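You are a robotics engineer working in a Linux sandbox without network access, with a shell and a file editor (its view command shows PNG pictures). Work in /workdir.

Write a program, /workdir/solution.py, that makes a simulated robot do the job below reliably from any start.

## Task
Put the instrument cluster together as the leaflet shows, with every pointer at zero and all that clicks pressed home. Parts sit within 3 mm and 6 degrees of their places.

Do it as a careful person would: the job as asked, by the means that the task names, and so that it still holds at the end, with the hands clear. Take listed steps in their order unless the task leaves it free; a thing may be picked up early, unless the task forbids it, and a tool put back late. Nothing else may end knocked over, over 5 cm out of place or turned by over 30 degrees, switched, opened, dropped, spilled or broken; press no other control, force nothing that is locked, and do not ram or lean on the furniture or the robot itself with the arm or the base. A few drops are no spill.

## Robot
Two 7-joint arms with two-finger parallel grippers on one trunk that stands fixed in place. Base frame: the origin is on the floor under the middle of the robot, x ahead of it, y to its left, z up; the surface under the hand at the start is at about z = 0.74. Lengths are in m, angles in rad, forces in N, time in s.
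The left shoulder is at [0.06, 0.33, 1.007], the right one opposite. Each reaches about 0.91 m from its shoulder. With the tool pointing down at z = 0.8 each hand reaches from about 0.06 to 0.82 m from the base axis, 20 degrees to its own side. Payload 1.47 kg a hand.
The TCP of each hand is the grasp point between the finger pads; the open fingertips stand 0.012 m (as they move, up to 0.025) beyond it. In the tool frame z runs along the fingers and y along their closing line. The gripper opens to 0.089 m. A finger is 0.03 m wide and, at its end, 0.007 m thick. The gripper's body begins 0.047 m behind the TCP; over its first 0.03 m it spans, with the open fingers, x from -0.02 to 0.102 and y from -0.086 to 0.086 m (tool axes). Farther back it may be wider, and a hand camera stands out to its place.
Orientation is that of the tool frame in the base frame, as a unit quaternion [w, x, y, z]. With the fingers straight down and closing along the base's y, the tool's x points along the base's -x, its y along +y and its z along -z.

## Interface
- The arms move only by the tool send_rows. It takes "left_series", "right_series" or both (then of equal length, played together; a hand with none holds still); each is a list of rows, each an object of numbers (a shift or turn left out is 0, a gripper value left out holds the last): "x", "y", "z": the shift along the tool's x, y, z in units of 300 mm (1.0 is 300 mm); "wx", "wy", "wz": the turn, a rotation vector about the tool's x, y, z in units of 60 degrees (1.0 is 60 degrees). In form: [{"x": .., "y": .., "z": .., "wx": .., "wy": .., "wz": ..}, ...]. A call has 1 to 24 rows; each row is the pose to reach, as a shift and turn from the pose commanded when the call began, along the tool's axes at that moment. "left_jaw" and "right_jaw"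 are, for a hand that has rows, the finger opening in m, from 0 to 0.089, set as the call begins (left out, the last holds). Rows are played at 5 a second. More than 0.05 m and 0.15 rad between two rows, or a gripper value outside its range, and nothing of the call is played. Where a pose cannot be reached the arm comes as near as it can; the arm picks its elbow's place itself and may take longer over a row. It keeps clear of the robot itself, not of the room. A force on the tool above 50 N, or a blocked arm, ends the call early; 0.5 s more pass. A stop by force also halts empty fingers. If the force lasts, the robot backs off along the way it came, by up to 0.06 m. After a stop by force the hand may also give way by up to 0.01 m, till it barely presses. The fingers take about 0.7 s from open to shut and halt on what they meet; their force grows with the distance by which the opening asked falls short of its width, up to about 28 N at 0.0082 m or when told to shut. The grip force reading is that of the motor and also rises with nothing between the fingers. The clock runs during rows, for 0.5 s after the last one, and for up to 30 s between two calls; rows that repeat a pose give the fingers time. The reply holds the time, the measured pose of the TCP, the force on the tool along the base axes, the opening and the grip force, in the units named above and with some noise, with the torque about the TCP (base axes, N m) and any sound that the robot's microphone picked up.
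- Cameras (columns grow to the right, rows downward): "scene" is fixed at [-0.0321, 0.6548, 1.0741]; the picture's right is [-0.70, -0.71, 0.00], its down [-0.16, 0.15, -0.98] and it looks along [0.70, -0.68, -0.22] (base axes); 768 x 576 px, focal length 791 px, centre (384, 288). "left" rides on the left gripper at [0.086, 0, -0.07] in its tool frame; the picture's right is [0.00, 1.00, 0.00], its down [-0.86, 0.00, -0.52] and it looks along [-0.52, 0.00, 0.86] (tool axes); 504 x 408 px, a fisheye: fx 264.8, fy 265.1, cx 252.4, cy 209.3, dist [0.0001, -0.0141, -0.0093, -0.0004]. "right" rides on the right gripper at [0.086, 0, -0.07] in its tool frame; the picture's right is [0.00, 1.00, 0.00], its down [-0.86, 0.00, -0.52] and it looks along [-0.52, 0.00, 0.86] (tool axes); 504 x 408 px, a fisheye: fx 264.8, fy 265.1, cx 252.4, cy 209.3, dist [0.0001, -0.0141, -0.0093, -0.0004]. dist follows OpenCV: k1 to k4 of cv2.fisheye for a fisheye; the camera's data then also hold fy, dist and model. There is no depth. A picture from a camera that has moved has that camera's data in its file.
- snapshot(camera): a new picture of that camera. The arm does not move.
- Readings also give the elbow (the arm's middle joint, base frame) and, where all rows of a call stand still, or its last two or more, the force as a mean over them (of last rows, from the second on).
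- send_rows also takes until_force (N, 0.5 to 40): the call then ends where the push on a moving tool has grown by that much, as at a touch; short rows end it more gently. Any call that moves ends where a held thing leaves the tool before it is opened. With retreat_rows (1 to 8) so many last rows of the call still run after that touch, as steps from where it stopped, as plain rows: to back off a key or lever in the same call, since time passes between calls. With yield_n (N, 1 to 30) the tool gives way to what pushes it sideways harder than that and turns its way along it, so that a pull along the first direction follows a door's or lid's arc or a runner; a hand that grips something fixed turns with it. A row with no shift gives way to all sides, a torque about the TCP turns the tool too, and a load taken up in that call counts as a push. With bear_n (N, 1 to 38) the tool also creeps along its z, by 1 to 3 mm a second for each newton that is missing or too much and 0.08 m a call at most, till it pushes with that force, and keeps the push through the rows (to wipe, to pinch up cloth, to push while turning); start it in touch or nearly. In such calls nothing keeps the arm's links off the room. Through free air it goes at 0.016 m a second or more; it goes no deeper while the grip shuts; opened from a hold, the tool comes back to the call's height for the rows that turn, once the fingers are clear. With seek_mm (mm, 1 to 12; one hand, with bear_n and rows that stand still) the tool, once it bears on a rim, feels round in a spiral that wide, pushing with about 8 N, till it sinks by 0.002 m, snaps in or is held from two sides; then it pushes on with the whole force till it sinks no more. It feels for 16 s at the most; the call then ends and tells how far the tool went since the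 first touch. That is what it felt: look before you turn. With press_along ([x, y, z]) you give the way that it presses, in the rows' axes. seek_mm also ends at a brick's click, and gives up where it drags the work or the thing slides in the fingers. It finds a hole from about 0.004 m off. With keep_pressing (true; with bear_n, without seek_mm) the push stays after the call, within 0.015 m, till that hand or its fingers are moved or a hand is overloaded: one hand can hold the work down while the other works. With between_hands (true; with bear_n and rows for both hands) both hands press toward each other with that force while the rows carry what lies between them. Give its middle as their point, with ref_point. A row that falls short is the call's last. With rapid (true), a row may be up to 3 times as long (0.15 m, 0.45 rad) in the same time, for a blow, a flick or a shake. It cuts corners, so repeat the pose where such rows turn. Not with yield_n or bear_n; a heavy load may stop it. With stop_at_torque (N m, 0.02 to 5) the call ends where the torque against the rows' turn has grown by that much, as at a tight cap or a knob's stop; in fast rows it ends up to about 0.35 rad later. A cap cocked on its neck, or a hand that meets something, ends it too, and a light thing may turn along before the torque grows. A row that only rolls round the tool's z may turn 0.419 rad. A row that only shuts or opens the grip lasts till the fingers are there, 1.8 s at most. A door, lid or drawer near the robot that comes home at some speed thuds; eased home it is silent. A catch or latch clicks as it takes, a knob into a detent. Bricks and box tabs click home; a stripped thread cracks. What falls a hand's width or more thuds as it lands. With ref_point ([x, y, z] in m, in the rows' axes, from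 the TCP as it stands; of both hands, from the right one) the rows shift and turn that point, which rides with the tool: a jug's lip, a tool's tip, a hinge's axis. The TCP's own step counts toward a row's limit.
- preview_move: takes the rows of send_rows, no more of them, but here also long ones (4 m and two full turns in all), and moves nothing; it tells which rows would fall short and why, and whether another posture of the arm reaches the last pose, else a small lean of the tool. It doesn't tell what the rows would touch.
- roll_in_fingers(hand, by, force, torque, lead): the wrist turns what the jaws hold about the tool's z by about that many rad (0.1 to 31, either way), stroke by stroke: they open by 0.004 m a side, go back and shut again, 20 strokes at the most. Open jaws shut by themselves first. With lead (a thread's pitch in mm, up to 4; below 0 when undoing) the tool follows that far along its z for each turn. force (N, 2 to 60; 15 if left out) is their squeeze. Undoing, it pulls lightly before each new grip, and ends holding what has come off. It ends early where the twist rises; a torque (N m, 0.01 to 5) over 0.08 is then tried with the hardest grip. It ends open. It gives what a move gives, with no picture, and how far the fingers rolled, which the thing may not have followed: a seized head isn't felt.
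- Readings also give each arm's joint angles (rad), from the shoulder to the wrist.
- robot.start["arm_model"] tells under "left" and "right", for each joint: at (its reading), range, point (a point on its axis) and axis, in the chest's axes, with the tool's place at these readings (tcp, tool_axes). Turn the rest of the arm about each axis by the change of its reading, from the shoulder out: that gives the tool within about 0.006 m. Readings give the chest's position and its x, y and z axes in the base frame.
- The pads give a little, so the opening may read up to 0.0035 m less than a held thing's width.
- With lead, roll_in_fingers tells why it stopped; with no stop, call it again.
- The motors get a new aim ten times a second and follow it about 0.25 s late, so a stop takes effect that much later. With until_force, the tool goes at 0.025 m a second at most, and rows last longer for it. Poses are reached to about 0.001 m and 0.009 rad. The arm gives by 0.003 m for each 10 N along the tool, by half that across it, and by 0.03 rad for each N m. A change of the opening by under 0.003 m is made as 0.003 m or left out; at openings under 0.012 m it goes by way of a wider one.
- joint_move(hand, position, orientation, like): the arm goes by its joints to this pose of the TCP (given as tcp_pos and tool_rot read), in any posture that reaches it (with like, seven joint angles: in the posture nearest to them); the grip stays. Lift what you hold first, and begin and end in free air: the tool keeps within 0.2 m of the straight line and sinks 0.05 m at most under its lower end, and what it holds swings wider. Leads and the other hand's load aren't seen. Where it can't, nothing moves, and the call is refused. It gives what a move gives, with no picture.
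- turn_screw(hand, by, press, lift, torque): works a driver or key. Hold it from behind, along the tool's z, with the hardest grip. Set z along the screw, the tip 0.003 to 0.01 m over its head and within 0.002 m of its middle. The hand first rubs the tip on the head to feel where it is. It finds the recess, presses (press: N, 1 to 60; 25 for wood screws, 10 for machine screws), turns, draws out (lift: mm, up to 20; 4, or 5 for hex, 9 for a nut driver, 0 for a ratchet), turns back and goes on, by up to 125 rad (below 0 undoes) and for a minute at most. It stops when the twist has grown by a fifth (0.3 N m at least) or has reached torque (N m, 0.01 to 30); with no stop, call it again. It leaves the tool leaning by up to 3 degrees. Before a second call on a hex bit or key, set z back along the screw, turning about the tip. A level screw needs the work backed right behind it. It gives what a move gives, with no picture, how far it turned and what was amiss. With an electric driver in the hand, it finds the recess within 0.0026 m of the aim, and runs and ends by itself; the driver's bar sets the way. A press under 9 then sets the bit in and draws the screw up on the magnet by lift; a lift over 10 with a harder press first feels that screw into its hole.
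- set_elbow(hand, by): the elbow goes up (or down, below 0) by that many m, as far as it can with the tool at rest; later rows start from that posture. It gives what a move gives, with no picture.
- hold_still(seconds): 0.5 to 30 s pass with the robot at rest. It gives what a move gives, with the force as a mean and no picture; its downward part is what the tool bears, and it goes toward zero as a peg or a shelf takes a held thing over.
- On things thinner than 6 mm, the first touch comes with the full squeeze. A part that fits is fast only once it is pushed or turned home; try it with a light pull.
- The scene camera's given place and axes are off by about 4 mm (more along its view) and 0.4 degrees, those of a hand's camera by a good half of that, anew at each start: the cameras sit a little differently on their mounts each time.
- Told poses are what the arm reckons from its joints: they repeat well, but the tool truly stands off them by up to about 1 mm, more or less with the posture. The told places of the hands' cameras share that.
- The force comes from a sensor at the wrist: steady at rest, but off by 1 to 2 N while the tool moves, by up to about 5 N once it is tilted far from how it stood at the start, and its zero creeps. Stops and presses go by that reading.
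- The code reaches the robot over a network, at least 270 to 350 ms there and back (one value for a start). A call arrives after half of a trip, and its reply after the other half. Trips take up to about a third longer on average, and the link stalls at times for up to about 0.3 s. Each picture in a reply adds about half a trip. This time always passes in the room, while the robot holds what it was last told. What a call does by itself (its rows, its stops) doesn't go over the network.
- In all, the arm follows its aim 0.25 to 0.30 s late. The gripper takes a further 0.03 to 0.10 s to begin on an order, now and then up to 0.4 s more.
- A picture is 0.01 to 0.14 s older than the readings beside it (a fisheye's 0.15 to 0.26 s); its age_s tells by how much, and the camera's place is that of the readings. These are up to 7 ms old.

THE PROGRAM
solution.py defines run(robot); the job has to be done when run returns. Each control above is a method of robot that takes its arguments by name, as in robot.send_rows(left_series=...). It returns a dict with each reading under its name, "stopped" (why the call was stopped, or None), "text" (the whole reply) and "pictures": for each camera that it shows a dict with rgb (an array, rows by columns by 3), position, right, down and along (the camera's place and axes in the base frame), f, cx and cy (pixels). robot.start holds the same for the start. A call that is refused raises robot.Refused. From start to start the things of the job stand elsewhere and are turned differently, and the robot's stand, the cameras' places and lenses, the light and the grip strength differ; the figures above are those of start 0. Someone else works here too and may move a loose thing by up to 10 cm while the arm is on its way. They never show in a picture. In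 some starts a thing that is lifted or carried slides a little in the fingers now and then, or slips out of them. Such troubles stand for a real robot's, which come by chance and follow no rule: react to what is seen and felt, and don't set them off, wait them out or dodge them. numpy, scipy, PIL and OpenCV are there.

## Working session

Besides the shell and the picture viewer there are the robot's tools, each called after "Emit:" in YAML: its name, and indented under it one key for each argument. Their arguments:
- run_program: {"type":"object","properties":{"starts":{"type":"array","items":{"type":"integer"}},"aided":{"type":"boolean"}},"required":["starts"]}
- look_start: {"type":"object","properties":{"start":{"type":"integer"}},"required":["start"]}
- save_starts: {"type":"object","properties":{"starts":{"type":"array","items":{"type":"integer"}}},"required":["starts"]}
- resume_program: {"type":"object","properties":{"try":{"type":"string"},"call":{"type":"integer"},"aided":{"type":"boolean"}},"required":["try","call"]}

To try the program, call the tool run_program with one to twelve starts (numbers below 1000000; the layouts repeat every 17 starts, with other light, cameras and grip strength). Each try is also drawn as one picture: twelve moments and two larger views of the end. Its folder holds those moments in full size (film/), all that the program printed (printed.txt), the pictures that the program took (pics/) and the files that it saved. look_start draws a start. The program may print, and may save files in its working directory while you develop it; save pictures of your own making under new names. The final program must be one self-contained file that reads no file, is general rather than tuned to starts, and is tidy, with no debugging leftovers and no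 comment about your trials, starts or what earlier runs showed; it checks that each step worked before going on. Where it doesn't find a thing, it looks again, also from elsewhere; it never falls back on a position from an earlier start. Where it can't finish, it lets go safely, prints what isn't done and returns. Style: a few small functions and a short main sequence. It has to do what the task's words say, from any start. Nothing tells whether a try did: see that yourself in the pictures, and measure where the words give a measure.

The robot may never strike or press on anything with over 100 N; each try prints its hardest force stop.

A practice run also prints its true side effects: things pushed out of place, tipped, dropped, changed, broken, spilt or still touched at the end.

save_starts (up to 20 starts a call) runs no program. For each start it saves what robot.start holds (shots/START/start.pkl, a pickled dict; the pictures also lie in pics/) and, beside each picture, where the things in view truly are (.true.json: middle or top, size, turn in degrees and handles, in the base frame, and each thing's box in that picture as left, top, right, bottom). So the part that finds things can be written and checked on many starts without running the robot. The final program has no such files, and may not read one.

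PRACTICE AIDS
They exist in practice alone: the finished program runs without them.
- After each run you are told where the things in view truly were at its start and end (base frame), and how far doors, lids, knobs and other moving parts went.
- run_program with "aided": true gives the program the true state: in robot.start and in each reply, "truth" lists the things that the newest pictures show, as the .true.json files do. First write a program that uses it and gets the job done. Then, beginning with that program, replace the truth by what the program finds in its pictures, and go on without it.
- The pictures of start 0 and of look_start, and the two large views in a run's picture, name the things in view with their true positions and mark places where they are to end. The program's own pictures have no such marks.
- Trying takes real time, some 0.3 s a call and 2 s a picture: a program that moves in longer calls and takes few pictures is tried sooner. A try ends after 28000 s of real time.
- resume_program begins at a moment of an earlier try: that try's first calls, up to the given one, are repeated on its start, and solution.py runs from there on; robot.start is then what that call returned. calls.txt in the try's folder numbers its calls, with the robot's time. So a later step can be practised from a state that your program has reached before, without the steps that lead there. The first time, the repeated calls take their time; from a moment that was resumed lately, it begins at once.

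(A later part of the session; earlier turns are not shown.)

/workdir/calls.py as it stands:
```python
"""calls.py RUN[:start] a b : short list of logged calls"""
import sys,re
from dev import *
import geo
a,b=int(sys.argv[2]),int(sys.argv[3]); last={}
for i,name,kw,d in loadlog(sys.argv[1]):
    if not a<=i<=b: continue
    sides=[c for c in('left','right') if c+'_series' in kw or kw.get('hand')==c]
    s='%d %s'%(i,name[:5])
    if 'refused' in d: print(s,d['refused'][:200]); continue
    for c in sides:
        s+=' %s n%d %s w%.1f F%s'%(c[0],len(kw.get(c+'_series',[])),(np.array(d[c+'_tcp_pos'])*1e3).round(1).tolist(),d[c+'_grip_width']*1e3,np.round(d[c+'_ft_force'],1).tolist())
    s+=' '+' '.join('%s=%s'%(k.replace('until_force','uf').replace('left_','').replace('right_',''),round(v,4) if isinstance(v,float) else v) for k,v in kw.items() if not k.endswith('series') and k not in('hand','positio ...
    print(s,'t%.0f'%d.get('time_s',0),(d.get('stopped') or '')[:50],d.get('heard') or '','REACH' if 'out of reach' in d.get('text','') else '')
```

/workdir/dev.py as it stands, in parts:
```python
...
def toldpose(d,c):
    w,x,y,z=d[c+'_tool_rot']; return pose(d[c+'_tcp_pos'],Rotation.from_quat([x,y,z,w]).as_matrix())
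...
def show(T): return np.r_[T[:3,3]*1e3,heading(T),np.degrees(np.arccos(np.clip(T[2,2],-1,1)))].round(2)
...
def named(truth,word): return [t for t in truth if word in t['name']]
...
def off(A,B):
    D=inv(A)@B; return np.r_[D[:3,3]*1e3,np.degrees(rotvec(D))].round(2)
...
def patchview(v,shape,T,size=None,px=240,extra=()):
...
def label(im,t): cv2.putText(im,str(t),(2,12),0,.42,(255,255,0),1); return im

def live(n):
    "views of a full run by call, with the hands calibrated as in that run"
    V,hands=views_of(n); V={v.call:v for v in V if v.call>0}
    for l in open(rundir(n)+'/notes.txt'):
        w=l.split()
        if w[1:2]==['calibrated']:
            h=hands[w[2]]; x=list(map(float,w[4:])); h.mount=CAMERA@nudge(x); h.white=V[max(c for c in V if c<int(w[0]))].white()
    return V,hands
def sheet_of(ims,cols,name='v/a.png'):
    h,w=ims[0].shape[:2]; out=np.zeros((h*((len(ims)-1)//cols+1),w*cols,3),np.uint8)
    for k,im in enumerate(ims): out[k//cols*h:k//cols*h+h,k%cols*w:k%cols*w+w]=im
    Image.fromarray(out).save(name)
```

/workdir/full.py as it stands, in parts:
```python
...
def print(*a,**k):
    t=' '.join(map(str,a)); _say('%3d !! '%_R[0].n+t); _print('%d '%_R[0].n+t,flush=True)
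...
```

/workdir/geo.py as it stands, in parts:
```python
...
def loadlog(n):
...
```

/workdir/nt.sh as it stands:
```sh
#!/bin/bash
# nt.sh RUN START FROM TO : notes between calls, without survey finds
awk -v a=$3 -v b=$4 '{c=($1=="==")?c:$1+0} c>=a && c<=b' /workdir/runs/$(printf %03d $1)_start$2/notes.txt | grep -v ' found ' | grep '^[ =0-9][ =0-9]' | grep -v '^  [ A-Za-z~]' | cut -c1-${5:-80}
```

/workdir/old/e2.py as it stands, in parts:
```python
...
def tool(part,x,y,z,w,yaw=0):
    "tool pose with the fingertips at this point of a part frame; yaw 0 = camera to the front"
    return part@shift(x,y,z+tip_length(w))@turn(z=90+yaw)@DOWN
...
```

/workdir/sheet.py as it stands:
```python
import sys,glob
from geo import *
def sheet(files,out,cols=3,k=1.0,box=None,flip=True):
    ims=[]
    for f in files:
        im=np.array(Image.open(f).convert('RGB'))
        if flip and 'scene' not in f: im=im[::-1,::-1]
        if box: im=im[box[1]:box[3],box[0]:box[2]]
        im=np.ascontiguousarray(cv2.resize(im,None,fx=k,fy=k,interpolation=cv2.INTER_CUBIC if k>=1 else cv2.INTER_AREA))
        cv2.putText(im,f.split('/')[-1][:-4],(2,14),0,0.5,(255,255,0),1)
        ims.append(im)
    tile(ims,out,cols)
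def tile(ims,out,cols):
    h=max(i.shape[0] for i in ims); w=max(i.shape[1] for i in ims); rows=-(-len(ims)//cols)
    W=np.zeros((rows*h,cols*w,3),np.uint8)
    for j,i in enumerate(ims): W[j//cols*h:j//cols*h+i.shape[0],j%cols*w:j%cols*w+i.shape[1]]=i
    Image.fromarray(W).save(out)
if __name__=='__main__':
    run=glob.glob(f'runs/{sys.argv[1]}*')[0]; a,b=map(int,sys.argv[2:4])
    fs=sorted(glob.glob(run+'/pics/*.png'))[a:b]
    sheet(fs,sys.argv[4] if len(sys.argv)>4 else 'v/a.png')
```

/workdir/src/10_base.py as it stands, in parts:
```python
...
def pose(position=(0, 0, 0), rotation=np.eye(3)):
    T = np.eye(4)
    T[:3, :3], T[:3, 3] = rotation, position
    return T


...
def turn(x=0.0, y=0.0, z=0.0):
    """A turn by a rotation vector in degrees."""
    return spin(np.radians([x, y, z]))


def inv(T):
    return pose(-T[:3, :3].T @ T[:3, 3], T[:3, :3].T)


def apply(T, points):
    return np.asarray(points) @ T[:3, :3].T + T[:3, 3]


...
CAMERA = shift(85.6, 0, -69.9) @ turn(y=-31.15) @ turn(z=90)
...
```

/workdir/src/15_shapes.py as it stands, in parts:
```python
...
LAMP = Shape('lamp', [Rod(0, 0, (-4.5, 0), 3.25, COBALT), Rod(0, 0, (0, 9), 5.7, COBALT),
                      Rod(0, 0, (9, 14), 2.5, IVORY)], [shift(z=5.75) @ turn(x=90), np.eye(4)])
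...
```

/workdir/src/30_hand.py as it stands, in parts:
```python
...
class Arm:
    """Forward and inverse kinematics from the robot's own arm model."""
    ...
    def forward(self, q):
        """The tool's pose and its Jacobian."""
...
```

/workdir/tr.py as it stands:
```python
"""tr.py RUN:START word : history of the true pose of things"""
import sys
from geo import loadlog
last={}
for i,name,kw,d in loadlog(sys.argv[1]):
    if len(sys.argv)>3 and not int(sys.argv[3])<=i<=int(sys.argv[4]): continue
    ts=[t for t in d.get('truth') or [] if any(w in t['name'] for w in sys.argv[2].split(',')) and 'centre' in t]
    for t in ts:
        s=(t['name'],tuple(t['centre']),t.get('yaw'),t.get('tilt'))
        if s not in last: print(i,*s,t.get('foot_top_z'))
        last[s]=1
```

```bash
cd /workdir && echo "--2"; ./nt.sh 26 2 100 426 90 | head -120
```

```text
--2
100 over  1.51 0 -0.4 1.5 -0.2 -0.1 0.1
102 pressed display 1.00 -0.8 0.1 0.2 0.3 0.3 0.1
== lamp (call 104, cpu 80)
104 plan left 56.95 428.1 247 766.9 145.7 180
110 inspect lamp 0.81 432 243.9 744.5 -123 90
110 plan left 56.95 428.1 246.2 767 146.8 180
112 still lamp 0.65 -0.4 0 0.4 0 -1.4 0
122 plan left 2.93 665.4 198 774.6 -45 179.8
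126 inspect lamp 0.73 678.5 186.9 753 40.9 89.8
126 plan left 2.93 667.4 199.6 775 -48.9 179.8
128 still lamp 0.66 0 0 -0.3 0 -0.7 0
138 hand-over lamp 0.60 1.4 1.1 0 0 0 0
146 plan right 6.80 580 -8.9 784 -149.9 180
148 joints right 0.00 579.4 -6.4 874.9 -154.5 179.7
== lamp (call 157, cpu 83)
172 plan left 73.11 576.6 305.9 779.3 170 145
177 inspect lamp 0.70 586.1 309.1 752.8 -25.9 90
177 plan left 71.82 573.1 305.1 774.9 -180 180
179 joints left 0.00 572.8 303.2 851.9 -178.4 178.6
183 still lamp 0.53 -1.6 -0.1 0.5 0 1.3 0
192 plan left 2.93 665.5 199.3 775.1 -45.2 179.7
196 inspect lamp 0.74 676.2 186.9 753.4 48.8 89.8
196 plan left 2.93 663.6 198.1 775.1 -41.2 179.7
198 still lamp 0.71 0.2 0 0.6 0 -0.4 0
208 hand-over lamp 0.75 -0.1 1.4 -2.8 0 0 0
216 plan right 5.69 580.6 -8.5 784.2 -29.9 180
218 in hand lamp 0.58 0 -0.1 -0.1 0 0 0
218 remeasure circuit board 0.89 -0.5 -0.8 -0.2 0 0 -0.3
221 touch lamp 1.10 577.2 -11.7 787.4 -30.1 179.8
224 over  1.40 0.1 0.4 1.4 -0.1 0.1 0
226 pressed lamp 1.00 -0.4 0.8 0.2 0 -0.1 0.1
== lamp (call 228, cpu 121)
228 plan left 2.93 467.5 36.7 775.4 50.4 180
233 inspect lamp 0.73 476.7 48.9 753 139 90
233 plan left 2.93 465.8 36.1 775 49.3 180
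235 still lamp 0.69 -0.5 0 -0.3 0 1.9 0
246 hand-over lamp 0.75 0.6 2.8 -2.6 0 0 0
254 plan right 5.93 579.8 -50.2 784.1 -150.2 180
256 in hand lamp 0.54 0.1 -0.2 0.2 0 0 0
256 remeasure circuit board 0.89 -0.2 0.8 0 0 0 0.2
259 touch lamp 0.51 579 -46.9 788.3 -150.1 179.8
262 over  3.50 0.2 -0.1 3.5 -0.1 -0.1 -0.2
265 over  1.80 0.1 0.4 1.8 0 -0.1 0.2
267 pressed lamp 0.00 0.9 0.5 1.3 -0.1 0.2 0.2
269 plan right 2.05 580.8 -49.9 791.6 -150 180
273 top  0.84 580.8 -49.9 791.6 -150 180
== lamp (call 276, cpu 123)
276 plan left 4.25 504.4 146.8 775 160.8 180
284 inspect lamp 0.73 488.7 151.3 754.1 -111.4 90
284 plan left 3.73 504.4 145.2 775.2 159.1 180
287 joints left 0.00 505.1 146.5 875.2 163.1 179.7
291 still lamp 0.69 0.1 0 0.7 0 -2.6 0
301 hand-over lamp 0.65 0 1.2 -1.4 0 0 0
309 plan None inf 524.8 50 783.4 -179.9 180
309 !! lamp: there is no way in for the lamp
== lamp (call 316, cpu 124)
331 plan right 58.95 544.2 -392.3 767.2 -80.6 180
336 inspect lamp 0.58 543.6 -387.9 744.8 16.4 90
336 plan right 58.95 544.8 -392.3 766.9 -72.8 180
338 still lamp 0.32 -1.1 0.1 -2.3 0 -0.2 0
342 inspect lamp 0.59 542.7 -387.9 743.5 20.4 90
342 plan right 58.95 544.4 -392.3 766.9 -67.8 180
344 still lamp 0.23 -0.9 0 -1.4 0 -0.4 0
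348 inspect lamp 0.60 542.6 -388.3 743.6 21 90
348 plan right 58.95 543.8 -392.6 766.9 -66.6 180
350 still lamp 0.26 -0.7 0 -1.8 0 -0.5 0
354 inspect lamp 0.56 542.2 -388.3 743.5 22.2 90
354 plan right 58.95 544.6 -392 767 -72.6 180
356 still lamp 0.24 -0.8 0 -1.4 0 0.3 0
360 inspect lamp 0.63 542.3 -387.8 742.4 21.1 90
360 plan right 58.95 544.5 -392 767 -69.1 180
362 still lamp 0.44 1.1 0.1 -4.3 0 1.6 0
366 inspect lamp 0.57 541.7 -388.7 744.3 25.4 90
366 plan right 58.95 543.8 -392.7 766.9 -64.4 180
368 still lamp 0.20 -0.6 0 -1.3 0 0 0
368 !! lamp: the lamp does not keep its place
== lamp (call 371, cpu 157)
386 plan right 58.95 550.5 -391.6 767.1 -80.1 180
391 inspect lamp 0.54 547.2 -386.3 743.6 19 90
391 plan right 58.95 548.2 -390.7 766.9 -69.1 180
393 still lamp 0.18 0.9 0 -1.1 0 -0.1 0
397 inspect lamp 0.56 546.8 -386.3 744.4 23.3 90
397 plan right 58.95 548.6 -390.7 766.9 -69 180
399 still lamp 0.25 0.6 0.1 -2.8 0 -0.5 0
403 inspect lamp 0.57 547.3 -386.2 744.3 18.4 90
403 plan right 58.95 548.7 -390.6 767 -73 180
405 still lamp 0.26 0.4 0 -0.8 0 1.9 0
409 inspect lamp 0.58 547.3 -386.4 744 18.4 90
409 plan right 58.95 548.4 -390.9 767 -71.1 180
411 still lamp 0.24 0.8 0 -1 0 0.3 0
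415 inspect lamp 0.57 547.6 -386.6 744.4 18 90
415 plan right 58.95 548.9 -391 766.9 -72 180
417 still lamp 0.23 0.3 0 -1.1 0 1.3 0
421 inspect lamp 0.55 547.6 -386.2 743.6 17.5 90
421 plan right 58.95 548.4 -390.8 767.1 -72.6 180
423 still lamp 0.25 -0.3 0.1 -1.9 0 -1.9 0
423 !! lamp: the lamp does not keep its place
426 !! Not done: lamp, lamp, dial plate, pointer, pointer, pointer, pointer, hood, lens, c
426 !! cpu 184
```

```bash
cd /workdir && python3 calls.py 26:2 144 157 | cut -c1-190; python3 calls.py 26:2 265 277| cut -c1-170; python3 tr.py 26:2 circuit 100 330 | head -30; python3 calls.py 26:0 183 192| cut -c1-170;  python3 tr.py 26:0 lamp 178 192
```

```text
144 send_ l n2 [583.4, 162.5, 843.6] w16.0 F[1.2, 0.6, -0.8] jaw=0.0161 t334   
145 send_ l n5 [582.8, 214.0, 873.8] w16.0 F[0.9, 0.4, -1.1]  t336   
146 send_ l n18 [392.7, 500.1, 944.7] w16.0 F[1.3, 0.4, -0.2]  t341   
147 send_ r n24 [581.6, 44.9, 875.4] w12.4 F[0.0, 0.6, -0.2]  t346   
148 send_ r n19 [579.4, -6.4, 874.9] w12.4 F[-0.2, 0.6, 0.1]  t351   REACH
149 send_ r n2 [579.3, -6.0, 874.6] w12.4 F[-0.2, 0.8, 0.1]  t352   
150 joint it found no way there; nothing moved
151 send_ l n2 [393.0, 499.9, 944.8] w16.0 F[1.3, 0.5, -0.2]  t354   
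152 send_ r n2 [579.0, -5.8, 875.7] w12.4 F[-0.2, 0.7, -0.2]  t355   
153 send_ r n20 [547.2, -372.3, 785.0] w12.4 F[-0.1, 0.4, -0.1]  t360   
154 send_ r n10 [547.3, -371.4, 779.8] w12.0 F[0.1, 0.8, 0.5] uf=2 t362 stopped in row 4 (right hand): the force on the to  
155 send_ r n2 [547.3, -371.4, 779.8] w19.9 F[0.0, 0.7, 0.0] jaw=0.02 t363   
156 send_ r n5 [547.4, -371.6, 829.9] w19.9 F[0.1, 0.4, -0.1]  t365   
157 send_ r n19 [392.7, -500.0, 944.6] w19.9 F[0.2, 0.5, -0.1]  t370   
265 send_ r n5 [581.5, -49.6, 785.6] w12.0 F[0.4, 0.3, -1.0] uf=2.0 t624 stopped in row 4 (right hand): the force on the to  
266 send_ r n14 [580.4, -50.0, 784.9] w11.5 F[-0.7, 0.2, 3.3] uf=19 t627 stopped in row 12 (right hand): the force on the t  
267 send_ r n2 [581.6, -50.5, 785.1] w11.5 F[-0.7, 0.3, 2.8]  t628   
268 send_ r n2 [581.7, -50.6, 783.9] w16.8 F[0.0, 0.6, -0.1] jaw=0.0165 t630   
269 send_ r n3 [581.3, -51.0, 809.1] w16.8 F[0.4, 0.7, 0.0]  t631   
270 send_ r n4 [581.0, -49.9, 806.8] w7.6 F[0.7, 0.6, 0.2] jaw=0.007 t633   
271 send_ r n2 [581.2, -49.8, 804.2] w7.6 F[0.6, 0.8, 0.0] uf=4 t634   
272 send_ r n3 [580.9, -49.9, 800.7] w7.6 F[0.2, 0.7, 0.1] uf=4 t636   
273 send_ r n9 [580.9, -49.7, 792.4] w7.6 F[0.2, 0.7, 0.7] uf=2.0 t638 stopped in row 7 (right hand): the force on the to  
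274 send_ r n16 [579.9, -50.5, 790.9] w4.8 F[0.1, -0.1, 1.7] uf=22 t642 stopped in row 14 (right hand): the force on the t snap 
275 send_ r n2 [580.4, -49.5, 791.0] w4.8 F[1.3, -0.4, 0.5]  t643   
276 send_ r n2 [581.1, -49.4, 830.7] w4.8 F[0.4, 0.4, -1.2]  t644   
277 send_ r n24 [391.5, -498.3, 944.1] w4.8 F[0.4, 0.6, -1.1]  t650   
100 cluster circuit board (0.553, -0.03, 0.782) -90.0 0 [0.756, 0.808]
102 cluster circuit board (0.553, -0.029, 0.782) -90.0 0 [0.756, 0.808]
226 cluster circuit board (0.554, -0.029, 0.782) -90.0 0 [0.756, 0.808]
267 cluster circuit board (0.554, -0.03, 0.782) -90.0 0 [0.756, 0.808]
276 cluster circuit board (0.553, -0.029, 0.82) -90.0 3 [0.789, 0.85]
277 cluster circuit board (0.408, -0.531, 0.938) 62.0 18 [0.88, 0.997]
278 cluster circuit board (0.41, -0.533, 0.939) 62.0 18 [0.88, 0.998]
279 cluster circuit board (0.41, -0.533, 0.94) 62.0 17 [0.881, 0.998]
280 cluster circuit board (0.41, -0.533, 0.939) 62.0 17 [0.881, 0.998]
296 cluster circuit board (0.41, -0.533, 0.94) 61.0 17 [0.882, 0.997]
298 cluster circuit board (0.162, -0.428, 0.029) 178.0 0 [0.003, 0.055]
183 snaps camera=left t0   
184 send_ l n4 [741.2, 203.9, 785.7] w26.5 F[-0.4, 0.1, -0.3] uf=4 t426   
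185 send_ l n3 [740.3, 204.3, 781.5] w26.5 F[-0.3, 0.1, -0.1] uf=4 t427   
186 send_ l n8 [741.4, 205.1, 766.9] w26.5 F[-0.3, 0.0, -0.2] uf=4 t430   
187 send_ l n2 [741.1, 204.5, 767.7] w19.5 F[-0.2, 0.4, 0.5] jaw=0.0 t431   
188 send_ l n3 [741.9, 204.2, 787.3] w19.5 F[-0.3, 0.0, -0.3]  t433   
189 send_ l n24 [529.7, 347.5, 875.0] w15.1 F[-0.2, 0.0, -0.4]  t439   
190 send_ l n2 [530.0, 347.3, 875.0] w15.1 F[-0.2, -0.1, -0.3]  t441   
191 send_ r n2 [393.3, -500.0, 944.7] w16.4 F[0.1, -0.5, 0.8]  t442   
192 send_ l n9 [393.1, 500.1, 945.5] w15.1 F[-0.1, -0.1, -0.6]  t445   
178 blue dial lamp (0.532, 0.091, 0.754) -98.0 90 [0.747, 0.761]
178 blue dial lamp (0.728, 0.155, 0.746) -29.0 90 [0.739, 0.753]
178 blue dial lamp (0.73, 0.202, 0.746) -60.0 90 [0.74, 0.752]
178 blue dial lamp (0.529, -0.058, 0.763) 100.0 0 [0.753, 0.773]
187 blue dial lamp (0.728, 0.202, 0.746) 103.0 91 [0.74, 0.752]
188 blue dial lamp (0.729, 0.202, 0.766) 101.0 91 [0.759, 0.772]
189 blue dial lamp (0.541, 0.342, 0.853) -88.0 94 [0.846, 0.86]
190 blue dial lamp (0.542, 0.342, 0.853) -88.0 94 [0.846, 0.86]
192 blue dial lamp (0.412, 0.499, 0.929) -168.0 79 [0.92, 0.938]
```

```bash
cd /workdir && echo "--1"; ./nt.sh 26 1 100 345 90 | grep -v "^... plan" | head -70; ./nt.sh 26 1 405 470 90 | head -30; echo "--3"; ./nt.sh 26 3 255 330 90
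```

```text
--1
101 over  3.19 0.4 -0.2 3.2 0 -0.2 0.2
104 over  3.09 -0.5 0.3 3.1 -0.1 0.2 0.1
107 over  3.29 -0.4 0.2 3.3 -0.1 0.2 0.1
110 over  3.19 0.1 0.3 3.2 0 -0.3 0.2
113 over  3.19 -0.7 0 3.2 0.2 0.5 0.1
116 over  3.19 0.2 0 3.2 0.1 0.3 0
119 over  3.29 -0.3 -0.1 3.3 0.1 -0.2 0.1
122 over  3.29 0.1 0 3.3 0 0.3 -0.4
125 over  3.19 0.2 -0.4 3.2 0.2 -0.2 0.1
128 over  3.29 0.3 -0.2 3.3 -0.6 0.1 0.1
131 over  4.29 0.2 0.9 4.3 0 0 0
134 over  3.19 -1.1 0 3.2 -0.1 0 0
137 over  2.99 -0.9 -0.1 3 -0.1 0.1 0
139 pressed display 0.00 -1 -0.2 2.9 0.1 0.2 -0.1
146 top  1.33 470.8 19.4 797.3 -90.2 180
== lamp (call 149, cpu 80)
154 inspect lamp 0.79 413.4 261.5 753.8 -157 90
156 still lamp 0.63 0.7 0 -0.3 0 -1 0
170 inspect lamp 0.74 618.2 230.7 752.9 42.6 90
172 still lamp 0.61 -0.1 0 0.7 0 0.3 0
178 !! lamp: the fingers missed the lamp
== lamp (call 181, cpu 82)
200 inspect lamp 0.69 553.3 205.4 754.4 1.7 90
202 still lamp 0.64 0.1 0 0.3 0 -1.2 0
215 inspect lamp 0.75 618 195.8 752.4 45.1 89.7
217 still lamp 0.65 0 0 0.3 0 0.6 0
223 !! lamp: the fingers missed the lamp
== lamp (call 226, cpu 117)
245 inspect lamp 0.65 441.6 241.5 753.1 131 90
248 still lamp 0.05 0 0 0 0 0 0
252 inspect lamp 0.05 442.6 239.6 753.1 141.3 90
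255 still lamp 0.68 0 0 -1.1 0 0 0
266 hand-over lamp 0.63 1.4 0.7 -0.6 0 0 0
277 in hand lamp 0.49 0.1 0.3 0 0 0 0
277 remeasure circuit board 0.79 -1 -0.9 -0.4 0 0 -0.4
280 touch lamp -0.14 528.6 44.4 787.9 -150.3 179.9
283 over  1.30 -0.2 0.1 1.3 0 0.1 0.1
285 pressed lamp 1.00 -0.2 0.1 -0.3 0 0 0
== lamp (call 287, cpu 153)
293 inspect lamp 0.72 522.5 294.3 753.4 91.8 90
295 still lamp 0.67 0.3 0 0.4 0 0.1 0
308 inspect lamp 0.75 501.4 495.6 744.7 43.2 90
310 still lamp 0.71 0.1 0 1.2 0 1 0
320 hand-over lamp 0.32 1.2 1.1 -0.2 0 0 0
331 in hand lamp 0.18 0.5 -0.2 0.7 0 0 0
331 remeasure circuit board 0.76 -2.4 0.8 3.2 0 0 0.3
334 touch lamp 1.94 533.1 5 790.4 149.9 179.9
337 over  4.40 0.5 -0.2 4.4 0.1 0 0
340 over  4.50 0.8 -0.2 4.5 0.1 0 0
343 over  4.50 -0.2 0.8 4.5 0.1 0 0
406 over  4.30 -0.3 1 4.3 0 0 -0.3
406 !! lamp: the lamp did not go in
== lamp (call 414, cpu 157)
429 plan left 3.12 634.3 243.7 774.8 -2.5 180
433 inspect lamp 0.72 650.1 241.7 752.8 85.4 90
433 plan left 3.17 633.3 242.8 774.8 -4.3 180
435 still lamp 0.67 0.6 0 0.6 0 -0.6 0
445 hand-over lamp 0.31 0 0.2 -0.2 0 0 0
453 plan right 3.42 530.3 1.9 786.6 149.8 180
456 in hand lamp 0.10 0.4 -0.1 0.6 0 0 0
456 remeasure circuit board 0.86 -0.6 -0.4 -0.8 0 0 0.2
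459 touch lamp 2.46 532.4 6.2 788.5 150 179.8
462 over  4.60 -0.2 0.5 4.6 -0.2 0.1 0
465 over  4.60 -0.1 -0.3 4.6 0.2 0.2 0
468 over  4.50 -0.1 -0.4 4.5 0.2 -0.2 0
--3
255 plan right 5.20 422.9 100 784.1 10 180
257 in hand lamp 0.38 0.2 0.1 0.1 0 0 0
257 remeasure circuit board 0.87 1.5 0 0.3 0 0 -0.2
260 touch lamp 1.11 424.3 94.9 787.9 10 179.7
263 over  1.30 -0.3 0 1.3 0.2 -0.1 0.2
265 pressed lamp 1.00 -0.3 0.1 0.1 0.2 -0.2 0.1
== lamp (call 267, cpu 90)
267 plan left 5.14 533.3 76.6 775.4 -105 180
272 inspect lamp 0.61 529.7 59.6 753.6 -16 90
272 plan left 8.60 534.3 75.8 775.2 -106 180
274 still lamp 0.48 0.7 0 0.2 0 0 0
284 hand-over lamp 0.47 -1.6 -1.5 3.7 0 0 0
292 plan None inf 422.6 -59.4 784.2 179.8 180
292 !! lamp: there is no way in for the lamp
== lamp (call 299, cpu 92)
314 plan left 2.93 442.1 -263.1 767.4 -77.7 180
318 inspect lamp 0.74 444.7 -281.9 752.3 16.3 90
318 plan left 2.93 440 -265.8 774 -73.7 180
320 still lamp 0.63 -0.2 0 -0.2 0 0 0
326 !! lamp: the fingers missed the lamp
== lamp (call 329, cpu 122)
```

```bash
cd /workdir && echo "--5"; ./nt.sh 26 5 56 125 90 | head -40; echo "--7"; ./nt.sh 26 7 225 296 90
```

```text
--5
 56 in hand circuit board 0.83 0.2 0 -0.2 0 -0.1 -0.1
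 59 over  0.36 -0.4 -0.3 0.2 0.1 0.1 0.1
 66 lies circuit board 0.77 -0.1 -1.1 -0.1 -0.4 -0.2 -0.1
== display (call 66, cpu 77)
 66 plan left 2.20 429.5 406 774.3 109.9 177.7
 71 inspect display 0.75 426.3 414.6 754.8 20.2 90
 71 plan left 2.20 429.4 405.3 776.5 110.4 175.5
 73 still display 0.57 -0.8 0.1 1.1 0 -2.4 0
 84 hand-over display 0.81 1 0.6 -2.4 -0.5 1.6 3.4
 92 plan right 1.68 424.3 21 789.3 -179.9 180
 95 in hand display 0.76 -2.4 0 2.4 0 7.9 0
 95 remeasure circuit board 0.94 -0.5 0.5 0 0 0 0
 98 touch display -1.00 422.4 25.2 796.9 -179.9 172.1
101 over  3.32 0 -0.1 3.3 0 -0.1 0.1
104 over  4.52 0.1 1 4.5 0.3 0 0.1
107 over  3.42 0.3 0.2 3.4 -0.1 -0.1 0.1
110 over  3.32 -0.1 0.3 3.3 -0.1 -0.1 0.1
113 over  3.62 -0.2 0.2 3.6 0.3 0.1 -0.4
116 over  3.42 0.2 -0.2 3.4 -0.1 -0.1 0
119 over  3.62 -0.2 -0.2 3.6 0.3 0.1 0
122 over  3.32 0.7 -0.4 3.3 -0.2 -0.1 0
125 over  3.72 -0.3 0 3.7 0.2 0.1 0
--7
225 inspect lamp 0.74 413.2 283.3 753.1 -174 90
225 plan left 57.32 412.8 287.6 773.7 -85.8 180
228 still lamp 0.67 0.3 0 1.3 0 -1.1 0
238 plan left 2.93 556 143 774.1 -45.1 179.8
243 inspect lamp 0.74 566.4 131.3 754 48.1 89.8
243 plan left 2.93 553.7 142.3 773.8 -42.2 179.8
245 still lamp 0.75 0.3 0 -0.5 0 1.5 0
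251 !! lamp: the fingers missed the lamp
== lamp (call 254, cpu 87)
269 plan left 2.93 576.5 54.5 774.4 134.1 180
273 inspect lamp 0.69 565 66.2 755 -132.9 90
273 plan left 2.93 576.6 54.1 773.8 136 180
275 still lamp 0.73 -0.6 0 -1.1 0 -1 0
286 hand-over lamp 0.67 1.2 2.5 -0.4 0 0 0
294 plan None inf 424.6 -157.8 784.4 -179.8 180
294 !! lamp: there is no way in for the lamp
== lamp (call 301, cpu 122)
```

```bash
cd /workdir && python3 tr.py 26:1 display 84 149 | head -24; python3 tr.py 26:5 display 73 125 | head -24; for a in "1 172 178" "1 217 223" "7 245 251" "3 320 326"; do set -- $a; python3 calls.py 26:$1 $2 $3 | cut -c1-130; python3 tr.py 26:$1 lamp $2 $3; done
```

```text
84 mileage display (0.535, 0.182, 0.852) -1.0 29 [0.839, 0.865]
91 mileage display (0.534, 0.183, 0.852) -1.0 29 [0.839, 0.865]
93 mileage display (0.494, 0.088, 0.85) 173.0 9 [0.838, 0.862]
94 mileage display (0.467, 0.022, 0.804) -90.0 2 [0.794, 0.815]
96 mileage display (0.469, 0.024, 0.774) -90.0 8 [0.763, 0.785]
97 mileage display (0.468, 0.025, 0.771) -90.0 8 [0.76, 0.782]
98 mileage display (0.468, 0.025, 0.768) -90.0 8 [0.757, 0.779]
99 mileage display (0.469, 0.021, 0.772) -90.0 8 [0.761, 0.783]
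100 mileage display (0.468, 0.02, 0.77) -90.0 8 [0.758, 0.781]
101 mileage display (0.468, 0.02, 0.766) -90.0 8 [0.755, 0.778]
102 mileage display (0.468, 0.02, 0.771) -90.0 8 [0.759, 0.782]
103 mileage display (0.468, 0.021, 0.768) -90.0 8 [0.757, 0.78]
104 mileage display (0.469, 0.021, 0.766) -90.0 8 [0.755, 0.777]
105 mileage display (0.468, 0.021, 0.77) -90.0 8 [0.759, 0.781]
106 mileage display (0.469, 0.021, 0.768) -90.0 8 [0.757, 0.779]
107 mileage display (0.468, 0.021, 0.766) -90.0 8 [0.755, 0.778]
109 mileage display (0.469, 0.021, 0.767) -90.0 8 [0.756, 0.779]
114 mileage display (0.468, 0.021, 0.771) -90.0 8 [0.76, 0.782]
115 mileage display (0.468, 0.021, 0.767) -90.0 8 [0.756, 0.779]
117 mileage display (0.467, 0.021, 0.77) -90.0 8 [0.759, 0.782]
120 mileage display (0.467, 0.02, 0.77) -90.0 8 [0.759, 0.782]
121 mileage display (0.468, 0.02, 0.768) -90.0 8 [0.757, 0.779]
124 mileage display (0.467, 0.021, 0.768) -90.0 8 [0.757, 0.78]
126 mileage display (0.469, 0.021, 0.77) -90.0 8 [0.759, 0.782]
73 mileage display (0.424, 0.42, 0.756) -160.0 90 [0.748, 0.764]
77 mileage display (0.425, 0.421, 0.756) -159.0 90 [0.748, 0.764]
78 mileage display (0.424, 0.421, 0.776) -159.0 90 [0.768, 0.784]
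79 mileage display (0.484, 0.223, 0.871) 30.0 51 [0.854, 0.889]
80 mileage display (0.483, 0.183, 0.852) 3.0 31 [0.838, 0.865]
81 mileage display (0.483, 0.183, 0.851) 3.0 31 [0.838, 0.865]
89 mileage display (0.483, 0.183, 0.851) 2.0 31 [0.838, 0.865]
90 mileage display (0.482, 0.183, 0.851) 2.0 31 [0.837, 0.865]
93 mileage display (0.445, 0.088, 0.85) 174.0 12 [0.838, 0.862]
94 mileage display (0.418, 0.021, 0.802) -90.0 1 [0.792, 0.813]
96 mileage display (0.42, 0.026, 0.772) -90.0 7 [0.762, 0.783]
97 mileage display (0.42, 0.025, 0.769) -90.0 7 [0.758, 0.78]
98 mileage display (0.42, 0.025, 0.768) -90.0 7 [0.757, 0.778]
99 mileage display (0.419, 0.021, 0.772) -90.0 7 [0.761, 0.783]
100 mileage display (0.42, 0.022, 0.769) -90.0 7 [0.758, 0.779]
101 mileage display (0.419, 0.021, 0.766) -90.0 7 [0.755, 0.777]
102 mileage display (0.419, 0.021, 0.77) -90.0 7 [0.759, 0.781]
103 mileage display (0.42, 0.022, 0.768) -90.0 7 [0.757, 0.779]
104 mileage display (0.42, 0.021, 0.767) -90.0 7 [0.757, 0.778]
106 mileage display (0.419, 0.021, 0.769) -90.0 7 [0.758, 0.78]
108 mileage display (0.419, 0.022, 0.77) -90.0 7 [0.759, 0.781]
109 mileage display (0.419, 0.021, 0.768) -90.0 7 [0.757, 0.779]
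110 mileage display (0.419, 0.022, 0.766) -90.0 7 [0.755, 0.777]
111 mileage display (0.418, 0.021, 0.77) -90.0 7 [0.759, 0.781]
172 snaps camera=left t0   
173 send_ l n4 [607.2, 243.0, 792.2] w15.6 F[0.2, 0.3, -0.4] uf=4 t371   
174 send_ l n3 [607.6, 241.7, 788.9] w15.6 F[0.3, 0.3, -0.1] uf=4 t373   
175 send_ l n9 [606.4, 243.2, 774.9] w15.6 F[0.1, 0.4, -0.4] uf=4 t376   
176 send_ l n2 [606.5, 243.1, 775.0] w0.0 F[0.1, 0.5, -0.2] jaw=0.0 t377   
177 send_ l n2 [606.5, 243.1, 775.0] w16.0 F[0.2, 0.5, -0.3] jaw=0.0156 t378   
178 send_ l n4 [606.7, 242.7, 814.8] w16.0 F[0.1, 0.2, -0.4]  t380   
172 blue dial lamp (0.554, 0.2, 0.754) 1.0 90 [0.747, 0.761]
172 blue dial lamp (0.528, 0.295, 0.754) -89.0 90 [0.747, 0.761]
172 blue dial lamp (0.447, 0.244, 0.754) -40.0 90 [0.747, 0.761]
172 blue dial lamp (0.623, 0.227, 0.754) 45.0 90 [0.747, 0.761]
176 blue dial lamp (0.657, 0.242, 0.754) -97.0 90 [0.747, 0.761]
217 snaps camera=left t0   
218 send_ l n3 [607.3, 207.5, 792.3] w15.3 F[0.1, 0.3, 0.2] uf=4 t482   
219 send_ l n3 [606.4, 207.3, 788.7] w15.3 F[-0.1, 0.4, -0.2] uf=4 t483   
220 send_ l n9 [605.5, 208.0, 775.0] w15.3 F[0.1, 0.5, -0.1] uf=4 t486   
221 send_ l n2 [605.4, 208.0, 775.1] w0.0 F[0.1, 0.4, -0.1] jaw=0.0 t487 stopped in row 2 (left hand): the held thing left   
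222 send_ l n2 [605.5, 207.9, 775.1] w15.0 F[0.3, 0.4, -0.1] jaw=0.0153 t489   
223 send_ l n4 [605.1, 207.7, 815.0] w15.0 F[0.0, 0.4, -0.1]  t490   
217 blue dial lamp (0.623, 0.192, 0.754) 45.0 90 [0.747, 0.761]
217 blue dial lamp (0.528, 0.295, 0.754) -89.0 90 [0.747, 0.761]
217 blue dial lamp (0.447, 0.244, 0.754) -40.0 90 [0.747, 0.761]
217 blue dial lamp (0.657, 0.242, 0.754) -97.0 90 [0.747, 0.761]
221 blue dial lamp (0.637, 0.159, 0.754) 106.0 90 [0.747, 0.761]
245 snaps camera=left t0   
246 send_ l n4 [552.9, 143.1, 791.0] w16.0 F[-0.5, 0.4, 0.1] uf=4 t556   
247 send_ l n3 [553.6, 142.2, 787.8] w16.0 F[-0.5, 0.5, 0.1] uf=4 t557   
248 send_ l n9 [552.7, 142.2, 774.1] w16.0 F[-0.7, 0.6, 0.0] uf=4 t560   
249 send_ l n2 [552.2, 142.9, 773.2] w0.0 F[-0.6, 0.1, 0.2] jaw=0.0 t561   
250 send_ l n2 [552.3, 142.9, 773.5] w16.0 F[-0.7, 0.6, 0.9] jaw=0.016 t563   
251 send_ l n4 [552.5, 143.0, 813.4] w16.0 F[-0.1, 0.2, 0.0]  t564   
245 blue dial lamp (0.48, -0.1, 0.763) 160.0 0 [0.753, 0.773]
245 blue dial lamp (0.424, 0.0, 0.763) 29.0 0 [0.753, 0.773]
245 blue dial lamp (0.48, -0.058, 0.763) -2.0 0 [0.753, 0.773]
245 blue dial lamp (0.571, 0.129, 0.754) -135.0 90 [0.747, 0.761]
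249 blue dial lamp (0.562, 0.071, 0.754) 46.0 90 [0.746, 0.762]
320 snaps camera=left t0   
321 send_ l n4 [440.2, -265.9, 790.6] w14.8 F[0.0, 0.3, 0.5] uf=4 t744   
322 send_ l n2 [440.2, -265.9, 788.5] w14.8 F[-0.1, 0.2, 0.3] uf=4 t746   
323 send_ l n9 [439.6, -265.2, 773.5] w14.8 F[0.2, 0.2, 0.3] uf=4 t748   
324 send_ l n2 [439.4, -265.3, 773.6] w0.0 F[0.1, 0.2, 0.3] jaw=0.0 t750   
325 send_ l n2 [439.5, -265.3, 773.6] w14.8 F[0.2, 0.1, 0.5] jaw=0.0148 t751   
326 send_ l n4 [439.3, -265.3, 813.6] w14.8 F[-0.1, 0.4, 0.3]  t753   
320 blue dial lamp (0.479, -0.001, 0.763) 137.0 0 [0.753, 0.773]
320 blue dial lamp (0.423, 0.099, 0.763) -167.0 0 [0.753, 0.773]
320 blue dial lamp (0.479, 0.041, 0.763) -176.0 0 [0.753, 0.773]
320 blue dial lamp (0.447, -0.287, 0.754) -165.0 90 [0.746, 0.762]
324 blue dial lamp (0.444, -0.29, 0.754) 165.0 90 [0.746, 0.762]
```

```bash
cd /workdir && cat > t37.py <<'E'
from dev import *
import geo
for s in range(8):
    prev=None
    for i,name,kw,d in loadlog('26:%d'%s):
        if kw.get('left_jaw')==0 and prev and 14<prev['left_grip_width']*1e3<17:
            T=toldpose(d,'left'); L=[t for t in prev.get('truth') or [] if 'lamp' in t['name']]
            if not L: continue
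            t=min(L,key=lambda t:np.linalg.norm(T[:3,3]-t['centre'])); p=apply(inv(T),t['centre'])*1e3
            if abs(p[0]-22)<5: print(s,i,'lamp in tool',p.round(1),'w %.1f'%(d['left_grip_width']*1e3))
        if 'left_grip_width' in d: prev=d
E
OMP_NUM_THREADS=1 python3 t37.py; python3 tr.py 26:1 lamp 308 340 | grep -v "0.754)\|0.763)"; python3 calls.py 26:1 314 330 | cut -c1-120; python3 tr.py 26:1 lamp 435 460 | grep -v "0.754)\|0.763)"
```

```text
0 147 lamp in tool [21.7  0.5 21.3] w 6.8
0 233 lamp in tool [21.9  0.5 21.5] w 6.8
0 271 lamp in tool [21.7 -0.3 21.6] w 6.8
1 176 lamp in tool [23.  -1.2 21. ] w 0.0
1 221 lamp in tool [23.6 -1.2 21.2] w 0.0
1 259 lamp in tool [22.5  0.1 20.4] w 6.8
1 314 lamp in tool [21.  -0.4 21.3] w 7.1
1 439 lamp in tool [22.4  0.3 21.4] w 6.8
1 565 lamp in tool [21.7  1.  21.3] w 7.1
2 132 lamp in tool [22.   0.5 20.9] w 7.1
2 202 lamp in tool [21.2 -0.4 21.3] w 6.7
2 239 lamp in tool [23.6  0.9 20.5] w 6.7
2 295 lamp in tool [21.4  0.4 20.9] w 6.7
3 148 lamp in tool [22.3  0.5 21.1] w 6.8
3 200 lamp in tool [21.7 -0.5 21. ] w 6.8
3 240 lamp in tool [21.7  0.7 21.1] w 6.8
3 278 lamp in tool [22.  -2.3 21.7] w 6.4
3 324 lamp in tool [22.9 -1.3 19.7] w 0.0
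4 134 lamp in tool [22.4  0.1 20.2] w 6.8
4 173 lamp in tool [22.3  0.5 19.9] w 6.8
4 230 lamp in tool [22.1  0.1 20.6] w 6.8
4 285 lamp in tool [22.6 -0.4 21.3] w 6.8
7 113 lamp in tool [22.1 -1.  19.3] w 6.8
7 155 lamp in tool [22.5 -0.6 20.5] w 6.8
7 192 lamp in tool [22.8 -1.5 19.2] w 6.8
7 249 lamp in tool [23.3 -1.9 19.3] w 0.0
7 279 lamp in tool [22.9  1.5 20. ] w 6.8
308 blue dial lamp (0.506, 0.492, 0.746) -135.0 90 [0.738, 0.754]
314 blue dial lamp (0.507, 0.493, 0.746) -125.0 90 [0.739, 0.753]
315 blue dial lamp (0.507, 0.493, 0.766) -125.0 90 [0.759, 0.773]
316 blue dial lamp (0.537, 0.182, 0.852) 102.0 31 [0.84, 0.864]
317 blue dial lamp (0.537, 0.183, 0.852) 102.0 31 [0.84, 0.864]
325 blue dial lamp (0.536, 0.183, 0.852) 103.0 30 [0.841, 0.864]
326 blue dial lamp (0.535, 0.183, 0.852) 103.0 30 [0.84, 0.863]
329 blue dial lamp (0.529, 0.049, 0.851) -92.0 8 [0.84, 0.862]
330 blue dial lamp (0.531, -0.002, 0.803) -19.0 3 [0.793, 0.813]
332 blue dial lamp (0.536, 0.0, 0.775) -19.0 3 [0.765, 0.785]
333 blue dial lamp (0.536, 0.001, 0.773) -19.0 3 [0.763, 0.783]
334 blue dial lamp (0.536, 0.001, 0.767) -19.0 2 [0.757, 0.777]
335 blue dial lamp (0.536, -0.002, 0.772) -19.0 2 [0.762, 0.782]
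336 blue dial lamp (0.535, -0.004, 0.769) -19.0 2 [0.759, 0.779]
337 blue dial lamp (0.535, -0.003, 0.767) -19.0 2 [0.757, 0.777]
314 send_ l n2 [491.2, 506.9, 767.3] w7.1 F[0.2, 0.5, -0.2] jaw=0.0 t704   
315 send_ l n3 [490.8, 507.0, 787.0] w7.1 F[-0.1, 0.5, -0.5]  t706   
316 send_ l n17 [534.2, 210.9, 843.2] w7.1 F[0.1, 0.6, 0.6]  t710   
317 send_ r n21 [570.3, 148.9, 904.7] w19.7 F[-0.3, -0.4, -0.3] jaw=0.0185 t715   
318 snaps camera=right t0   
319 send_ r n5 [500.1, 147.6, 907.2] w19.7 F[-0.4, 0.1, -0.4] jaw=0.0185 t718   
320 snaps camera=right t0   
321 send_ r n3 [536.1, 158.2, 891.7] w19.7 F[-0.2, -0.2, -0.3]  t720   
322 send_ r n4 [535.3, 165.5, 880.6] w19.7 F[-0.1, -0.2, -0.6] uf=4 t721   
323 send_ r n2 [535.7, 166.5, 878.0] w19.7 F[0.1, -0.1, -0.7] uf=4 t722   
324 send_ r n6 [535.7, 170.1, 871.2] w19.7 F[-0.2, -0.4, -0.5] uf=3 t724   
325 send_ r n2 [536.4, 169.8, 871.4] w11.9 F[2.0, -0.5, -0.3] jaw=0.0 t726   
326 send_ l n2 [534.2, 211.9, 843.5] w16.0 F[0.2, 0.7, 0.3] jaw=0.0161 t727   
327 send_ l n5 [534.4, 264.2, 873.8] w16.0 F[0.3, 0.5, 0.3]  t729   
328 send_ l n18 [393.6, 499.8, 944.8] w16.0 F[0.0, 0.4, -0.5]  t734   
329 send_ r n24 [531.6, 51.0, 874.7] w11.9 F[-0.2, 0.0, -0.6]  t740   
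330 send_ r n13 [528.5, 1.2, 826.5] w11.9 F[-0.4, -0.3, -0.7]  t744   
435 blue dial lamp (0.502, -0.293, 0.758) 129.0 0 [0.748, 0.767]
440 blue dial lamp (0.657, 0.242, 0.774) -96.0 89 [0.767, 0.781]
441 blue dial lamp (0.535, 0.183, 0.853) -176.0 29 [0.841, 0.865]
450 blue dial lamp (0.534, 0.183, 0.853) -176.0 29 [0.842, 0.865]
451 blue dial lamp (0.533, 0.183, 0.853) -176.0 29 [0.842, 0.865]
454 blue dial lamp (0.53, 0.05, 0.854) -7.0 9 [0.844, 0.865]
455 blue dial lamp (0.533, -0.003, 0.807) 65.0 1 [0.797, 0.817]
457 blue dial lamp (0.536, 0.002, 0.776) 65.0 1 [0.766, 0.786]
458 blue dial lamp (0.537, 0.003, 0.772) 65.0 1 [0.763, 0.782]
459 blue dial lamp (0.536, 0.002, 0.767) 65.0 1 [0.758, 0.777]
460 blue dial lamp (0.535, -0.003, 0.772) 65.0 1 [0.762, 0.781]
```

```bash
cd /workdir && cat > t38.py <<'E'
from dev import *
V,hands=live('26:1')
ims=[]
for c in (264,266,318,320,443,445):
    v=V[c]; t=min(named(v.truth,'lamp'),key=lambda t:np.linalg.norm(np.array(t['centre'])-v.tool[:3,3]))
    T=pose(t['centre'])@turn(x=30)@pose(-LAMP.middle)
    ims.append(label(patchview(v,LAMP,T,22,250),c))
sheet_of(ims,6)
E
OMP_NUM_THREADS=1 python3 t38.py; grep -h "hand-over lamp\|in hand lamp" runs/026_start*/notes.txt | cut -c1-60
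```

```text
153 hand-over lamp 0.61 1 0.9 -1.5 0 0 0
164 in hand lamp 0.57 -0.1 -0.1 0.1 0 0 0
239 hand-over lamp 0.70 0 0.2 -1.4 0 0 0
249 in hand lamp 0.52 0.2 0 0.4 0 0 0
277 hand-over lamp 0.73 -0.6 -0.7 -1.2 0 0 0
288 in hand lamp 0.43 -0.3 -0.1 -0.1 0 0 0
266 hand-over lamp 0.63 1.4 0.7 -0.6 0 0 0
277 in hand lamp 0.49 0.1 0.3 0 0 0 0
320 hand-over lamp 0.32 1.2 1.1 -0.2 0 0 0
331 in hand lamp 0.18 0.5 -0.2 0.7 0 0 0
445 hand-over lamp 0.31 0 0.2 -0.2 0 0 0
456 in hand lamp 0.10 0.4 -0.1 0.6 0 0 0
571 hand-over lamp 0.53 3 1.2 -1 0 0 0
581 in hand lamp 0.40 0.4 -0.7 0.1 0 0 0
138 hand-over lamp 0.60 1.4 1.1 0 0 0 0
208 hand-over lamp 0.75 -0.1 1.4 -2.8 0 0 0
218 in hand lamp 0.58 0 -0.1 -0.1 0 0 0
246 hand-over lamp 0.75 0.6 2.8 -2.6 0 0 0
256 in hand lamp 0.54 0.1 -0.2 0.2 0 0 0
301 hand-over lamp 0.65 0 1.2 -1.4 0 0 0
154 hand-over lamp 0.77 0.3 1.9 -2.3 0 0 0
164 in hand lamp 0.62 0 0.1 0 0 0 0
206 hand-over lamp 0.68 1.3 1.5 -2 0 0 0
216 in hand lamp 0.49 0.1 -0.2 0.2 0 0 0
247 hand-over lamp 0.69 0.1 1.8 -2.1 0 0 0
257 in hand lamp 0.38 0.2 0.1 0.1 0 0 0
284 hand-over lamp 0.47 -1.6 -1.5 3.7 0 0 0
140 hand-over lamp 0.78 0.8 3 -0.5 0 0 0
151 in hand lamp 0.43 -0.3 0 -0.3 0 0 0
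180 hand-over lamp 0.74 -0.1 2.7 0.5 0 0 0
190 in hand lamp 0.48 -0.3 0.1 -0.2 0 0 0
236 hand-over lamp 0.81 1 3.2 0.1 0 0 0
247 in hand lamp 0.43 -0.1 -0.1 0.1 0 0 0
291 hand-over lamp 0.63 0.1 2.2 -0.3 0 0 0
301 in hand lamp 0.54 0 0.2 0 0 0 0
119 hand-over lamp 0.70 0.9 1.8 -1.1 0 0 0
130 in hand lamp 0.46 0.3 0.2 0.4 0 0 0
161 hand-over lamp 0.74 1.5 1.9 0.5 0 0 0
171 in hand lamp 0.44 -0.3 0 -0.5 0 0 0
198 hand-over lamp 0.74 0.2 2.8 -0.7 0 0 0
209 in hand lamp 0.38 0.3 0.1 0.3 0 0 0
286 hand-over lamp 0.67 1.2 2.5 -0.4 0 0 0
```

View /workdir/v/a.png

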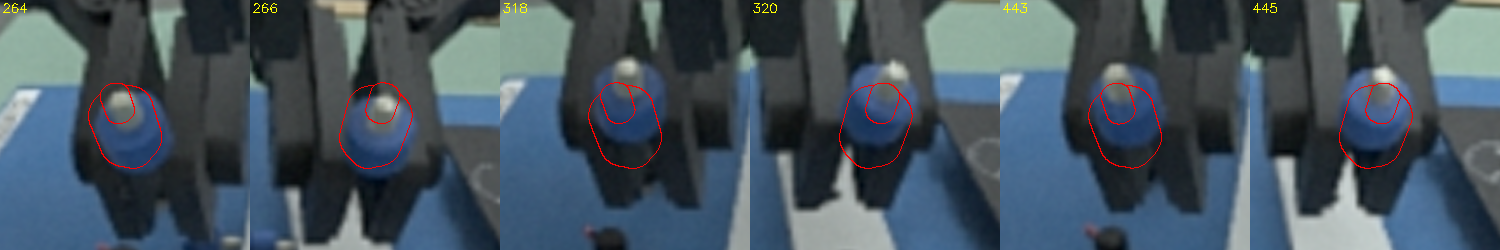

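```bash
cd /workdir && cat > t39.py <<'E'
from dev import *
L={i:(n,kw,d) for i,n,kw,d in loadlog('26:1')}
st=L[0][2]; arm=Arm(st,'right'); print(arm.limits)
for c in (263,265,276,317,319,330,442,444,455,568):
    d=L[c][2]
    if 'right_tcp_pos' not in d: continue
    T=toldpose(d,'right'); q=np.array(d['right_joint angles'])
    P=L[c+1][2]['pictures'].get('right')
    print(c,show(T),q,off(T,arm.forward(q)[0])[:3], P and (np.array(P['position'])-(T@CAMERA)[:3,3]).round(4)*1e3, P and P.get('age_s'))
for c in (261,262,316): print(c,show(toldpose(L[c][2],'left')))
print([ (i,d['stopped'][:70]) for i,(n,kw,d) in L.items() if d.get('stopped') and 'grown' not in d['stopped'] and not kw.get('until_force')])
E
OMP_NUM_THREADS=1 python3 t39.py
```

```text
[[-3.054 -2.025 -3.054 -0.052 -3.054 -1.658 -3.054]
 [ 3.054  2.059  3.054  3.159  3.054  3.107  3.054]]
263 [569.4  150.8  907.4  -89.89 149.92] [0.401 0.66  0.344 1.468 0.309 0.744 2.016] [ 0.04 -0.   -0.12] [-1.  -0.3 -0.1] 0.183
265 [498.3  150.8  906.2  -89.98 149.92] [0.415 0.478 0.386 1.768 0.379 0.599 2.019] [-0.63  0.44  0.26] [-0.2  0.1  0.3] 0.158
276 [ 530.     39.5   825.2  -150.34  179.66] [-0.115  0.93   1.079  1.597 -0.881  1.169 -2.492] [-0.14  0.95 -0.73] [-0.7 -0.1  0.4] 0.177
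317 [570.3  148.9  904.7  -89.69 150.67] [-2.131 -0.709  2.63   1.41   0.935  0.967  1.712] [-0.03 -0.48 -0.06] [-0.3 -0.2 -0.3] 0.179
319 [500.1  147.6  907.2  -89.92 150.16] [-1.974 -0.513  2.616  1.712  0.927  0.824  1.709] [ 0.22 -0.35 -0.2 ] [-0.4  0.   0.3] 0.178
330 [528.5    1.2  826.5  149.51 179.89] [-2.08  -0.567  2.625  1.768  0.344  0.895 -2.215] [ 0.55  0.66 -0.29] [-0.7 -0.1 -0. ] 0.168
442 [567.7  149.3  908.7  -89.96 150.34] [-1.787 -0.984  1.974  1.391  1.438  1.297  1.597] [-1.49  0.4  -0.19] [-0.7 -0.1  0.2] 0.178
444 [498.3  150.3  907.1  -90.09 150.18] [-1.518 -0.878  1.897  1.676  1.424  1.206  1.566] [-0.66  0.57  0.28] [-1.  -0.4  0.3] 0.153
455 [529.     1.1  827.8  149.51 179.89] [-1.726 -0.794  2.136  1.726  0.761  1.065 -2.463] [-0.1   0.31 -0.55] [-0.6 -0.1  0.3] 0.172
568 [568.6  150.2  908.   -90.12 149.92] [0.654 0.635 0.003 1.45  0.583 0.813 1.871] [-0.29 -0.05  0.01] [-0.2 -0.2 -0.5] 0.167
261 [534.6  210.2  843.7  -90.   119.91]
262 [533.4  212.   843.3  -89.94 120.02]
316 [534.2  210.9  843.2  -89.52 119.84]
[(221, 'stopped in row 2 (left hand): the held thing left the tool; the comman'), (535, 'stopped in row 20 (right hand): the force on the tool passed its limit'), (538, 'stopped in row 4 (right hand): the force on the tool passed its limit '), (621, 'stopped in row 15 (right hand): the arm was blocked (forearm on someth')]
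```

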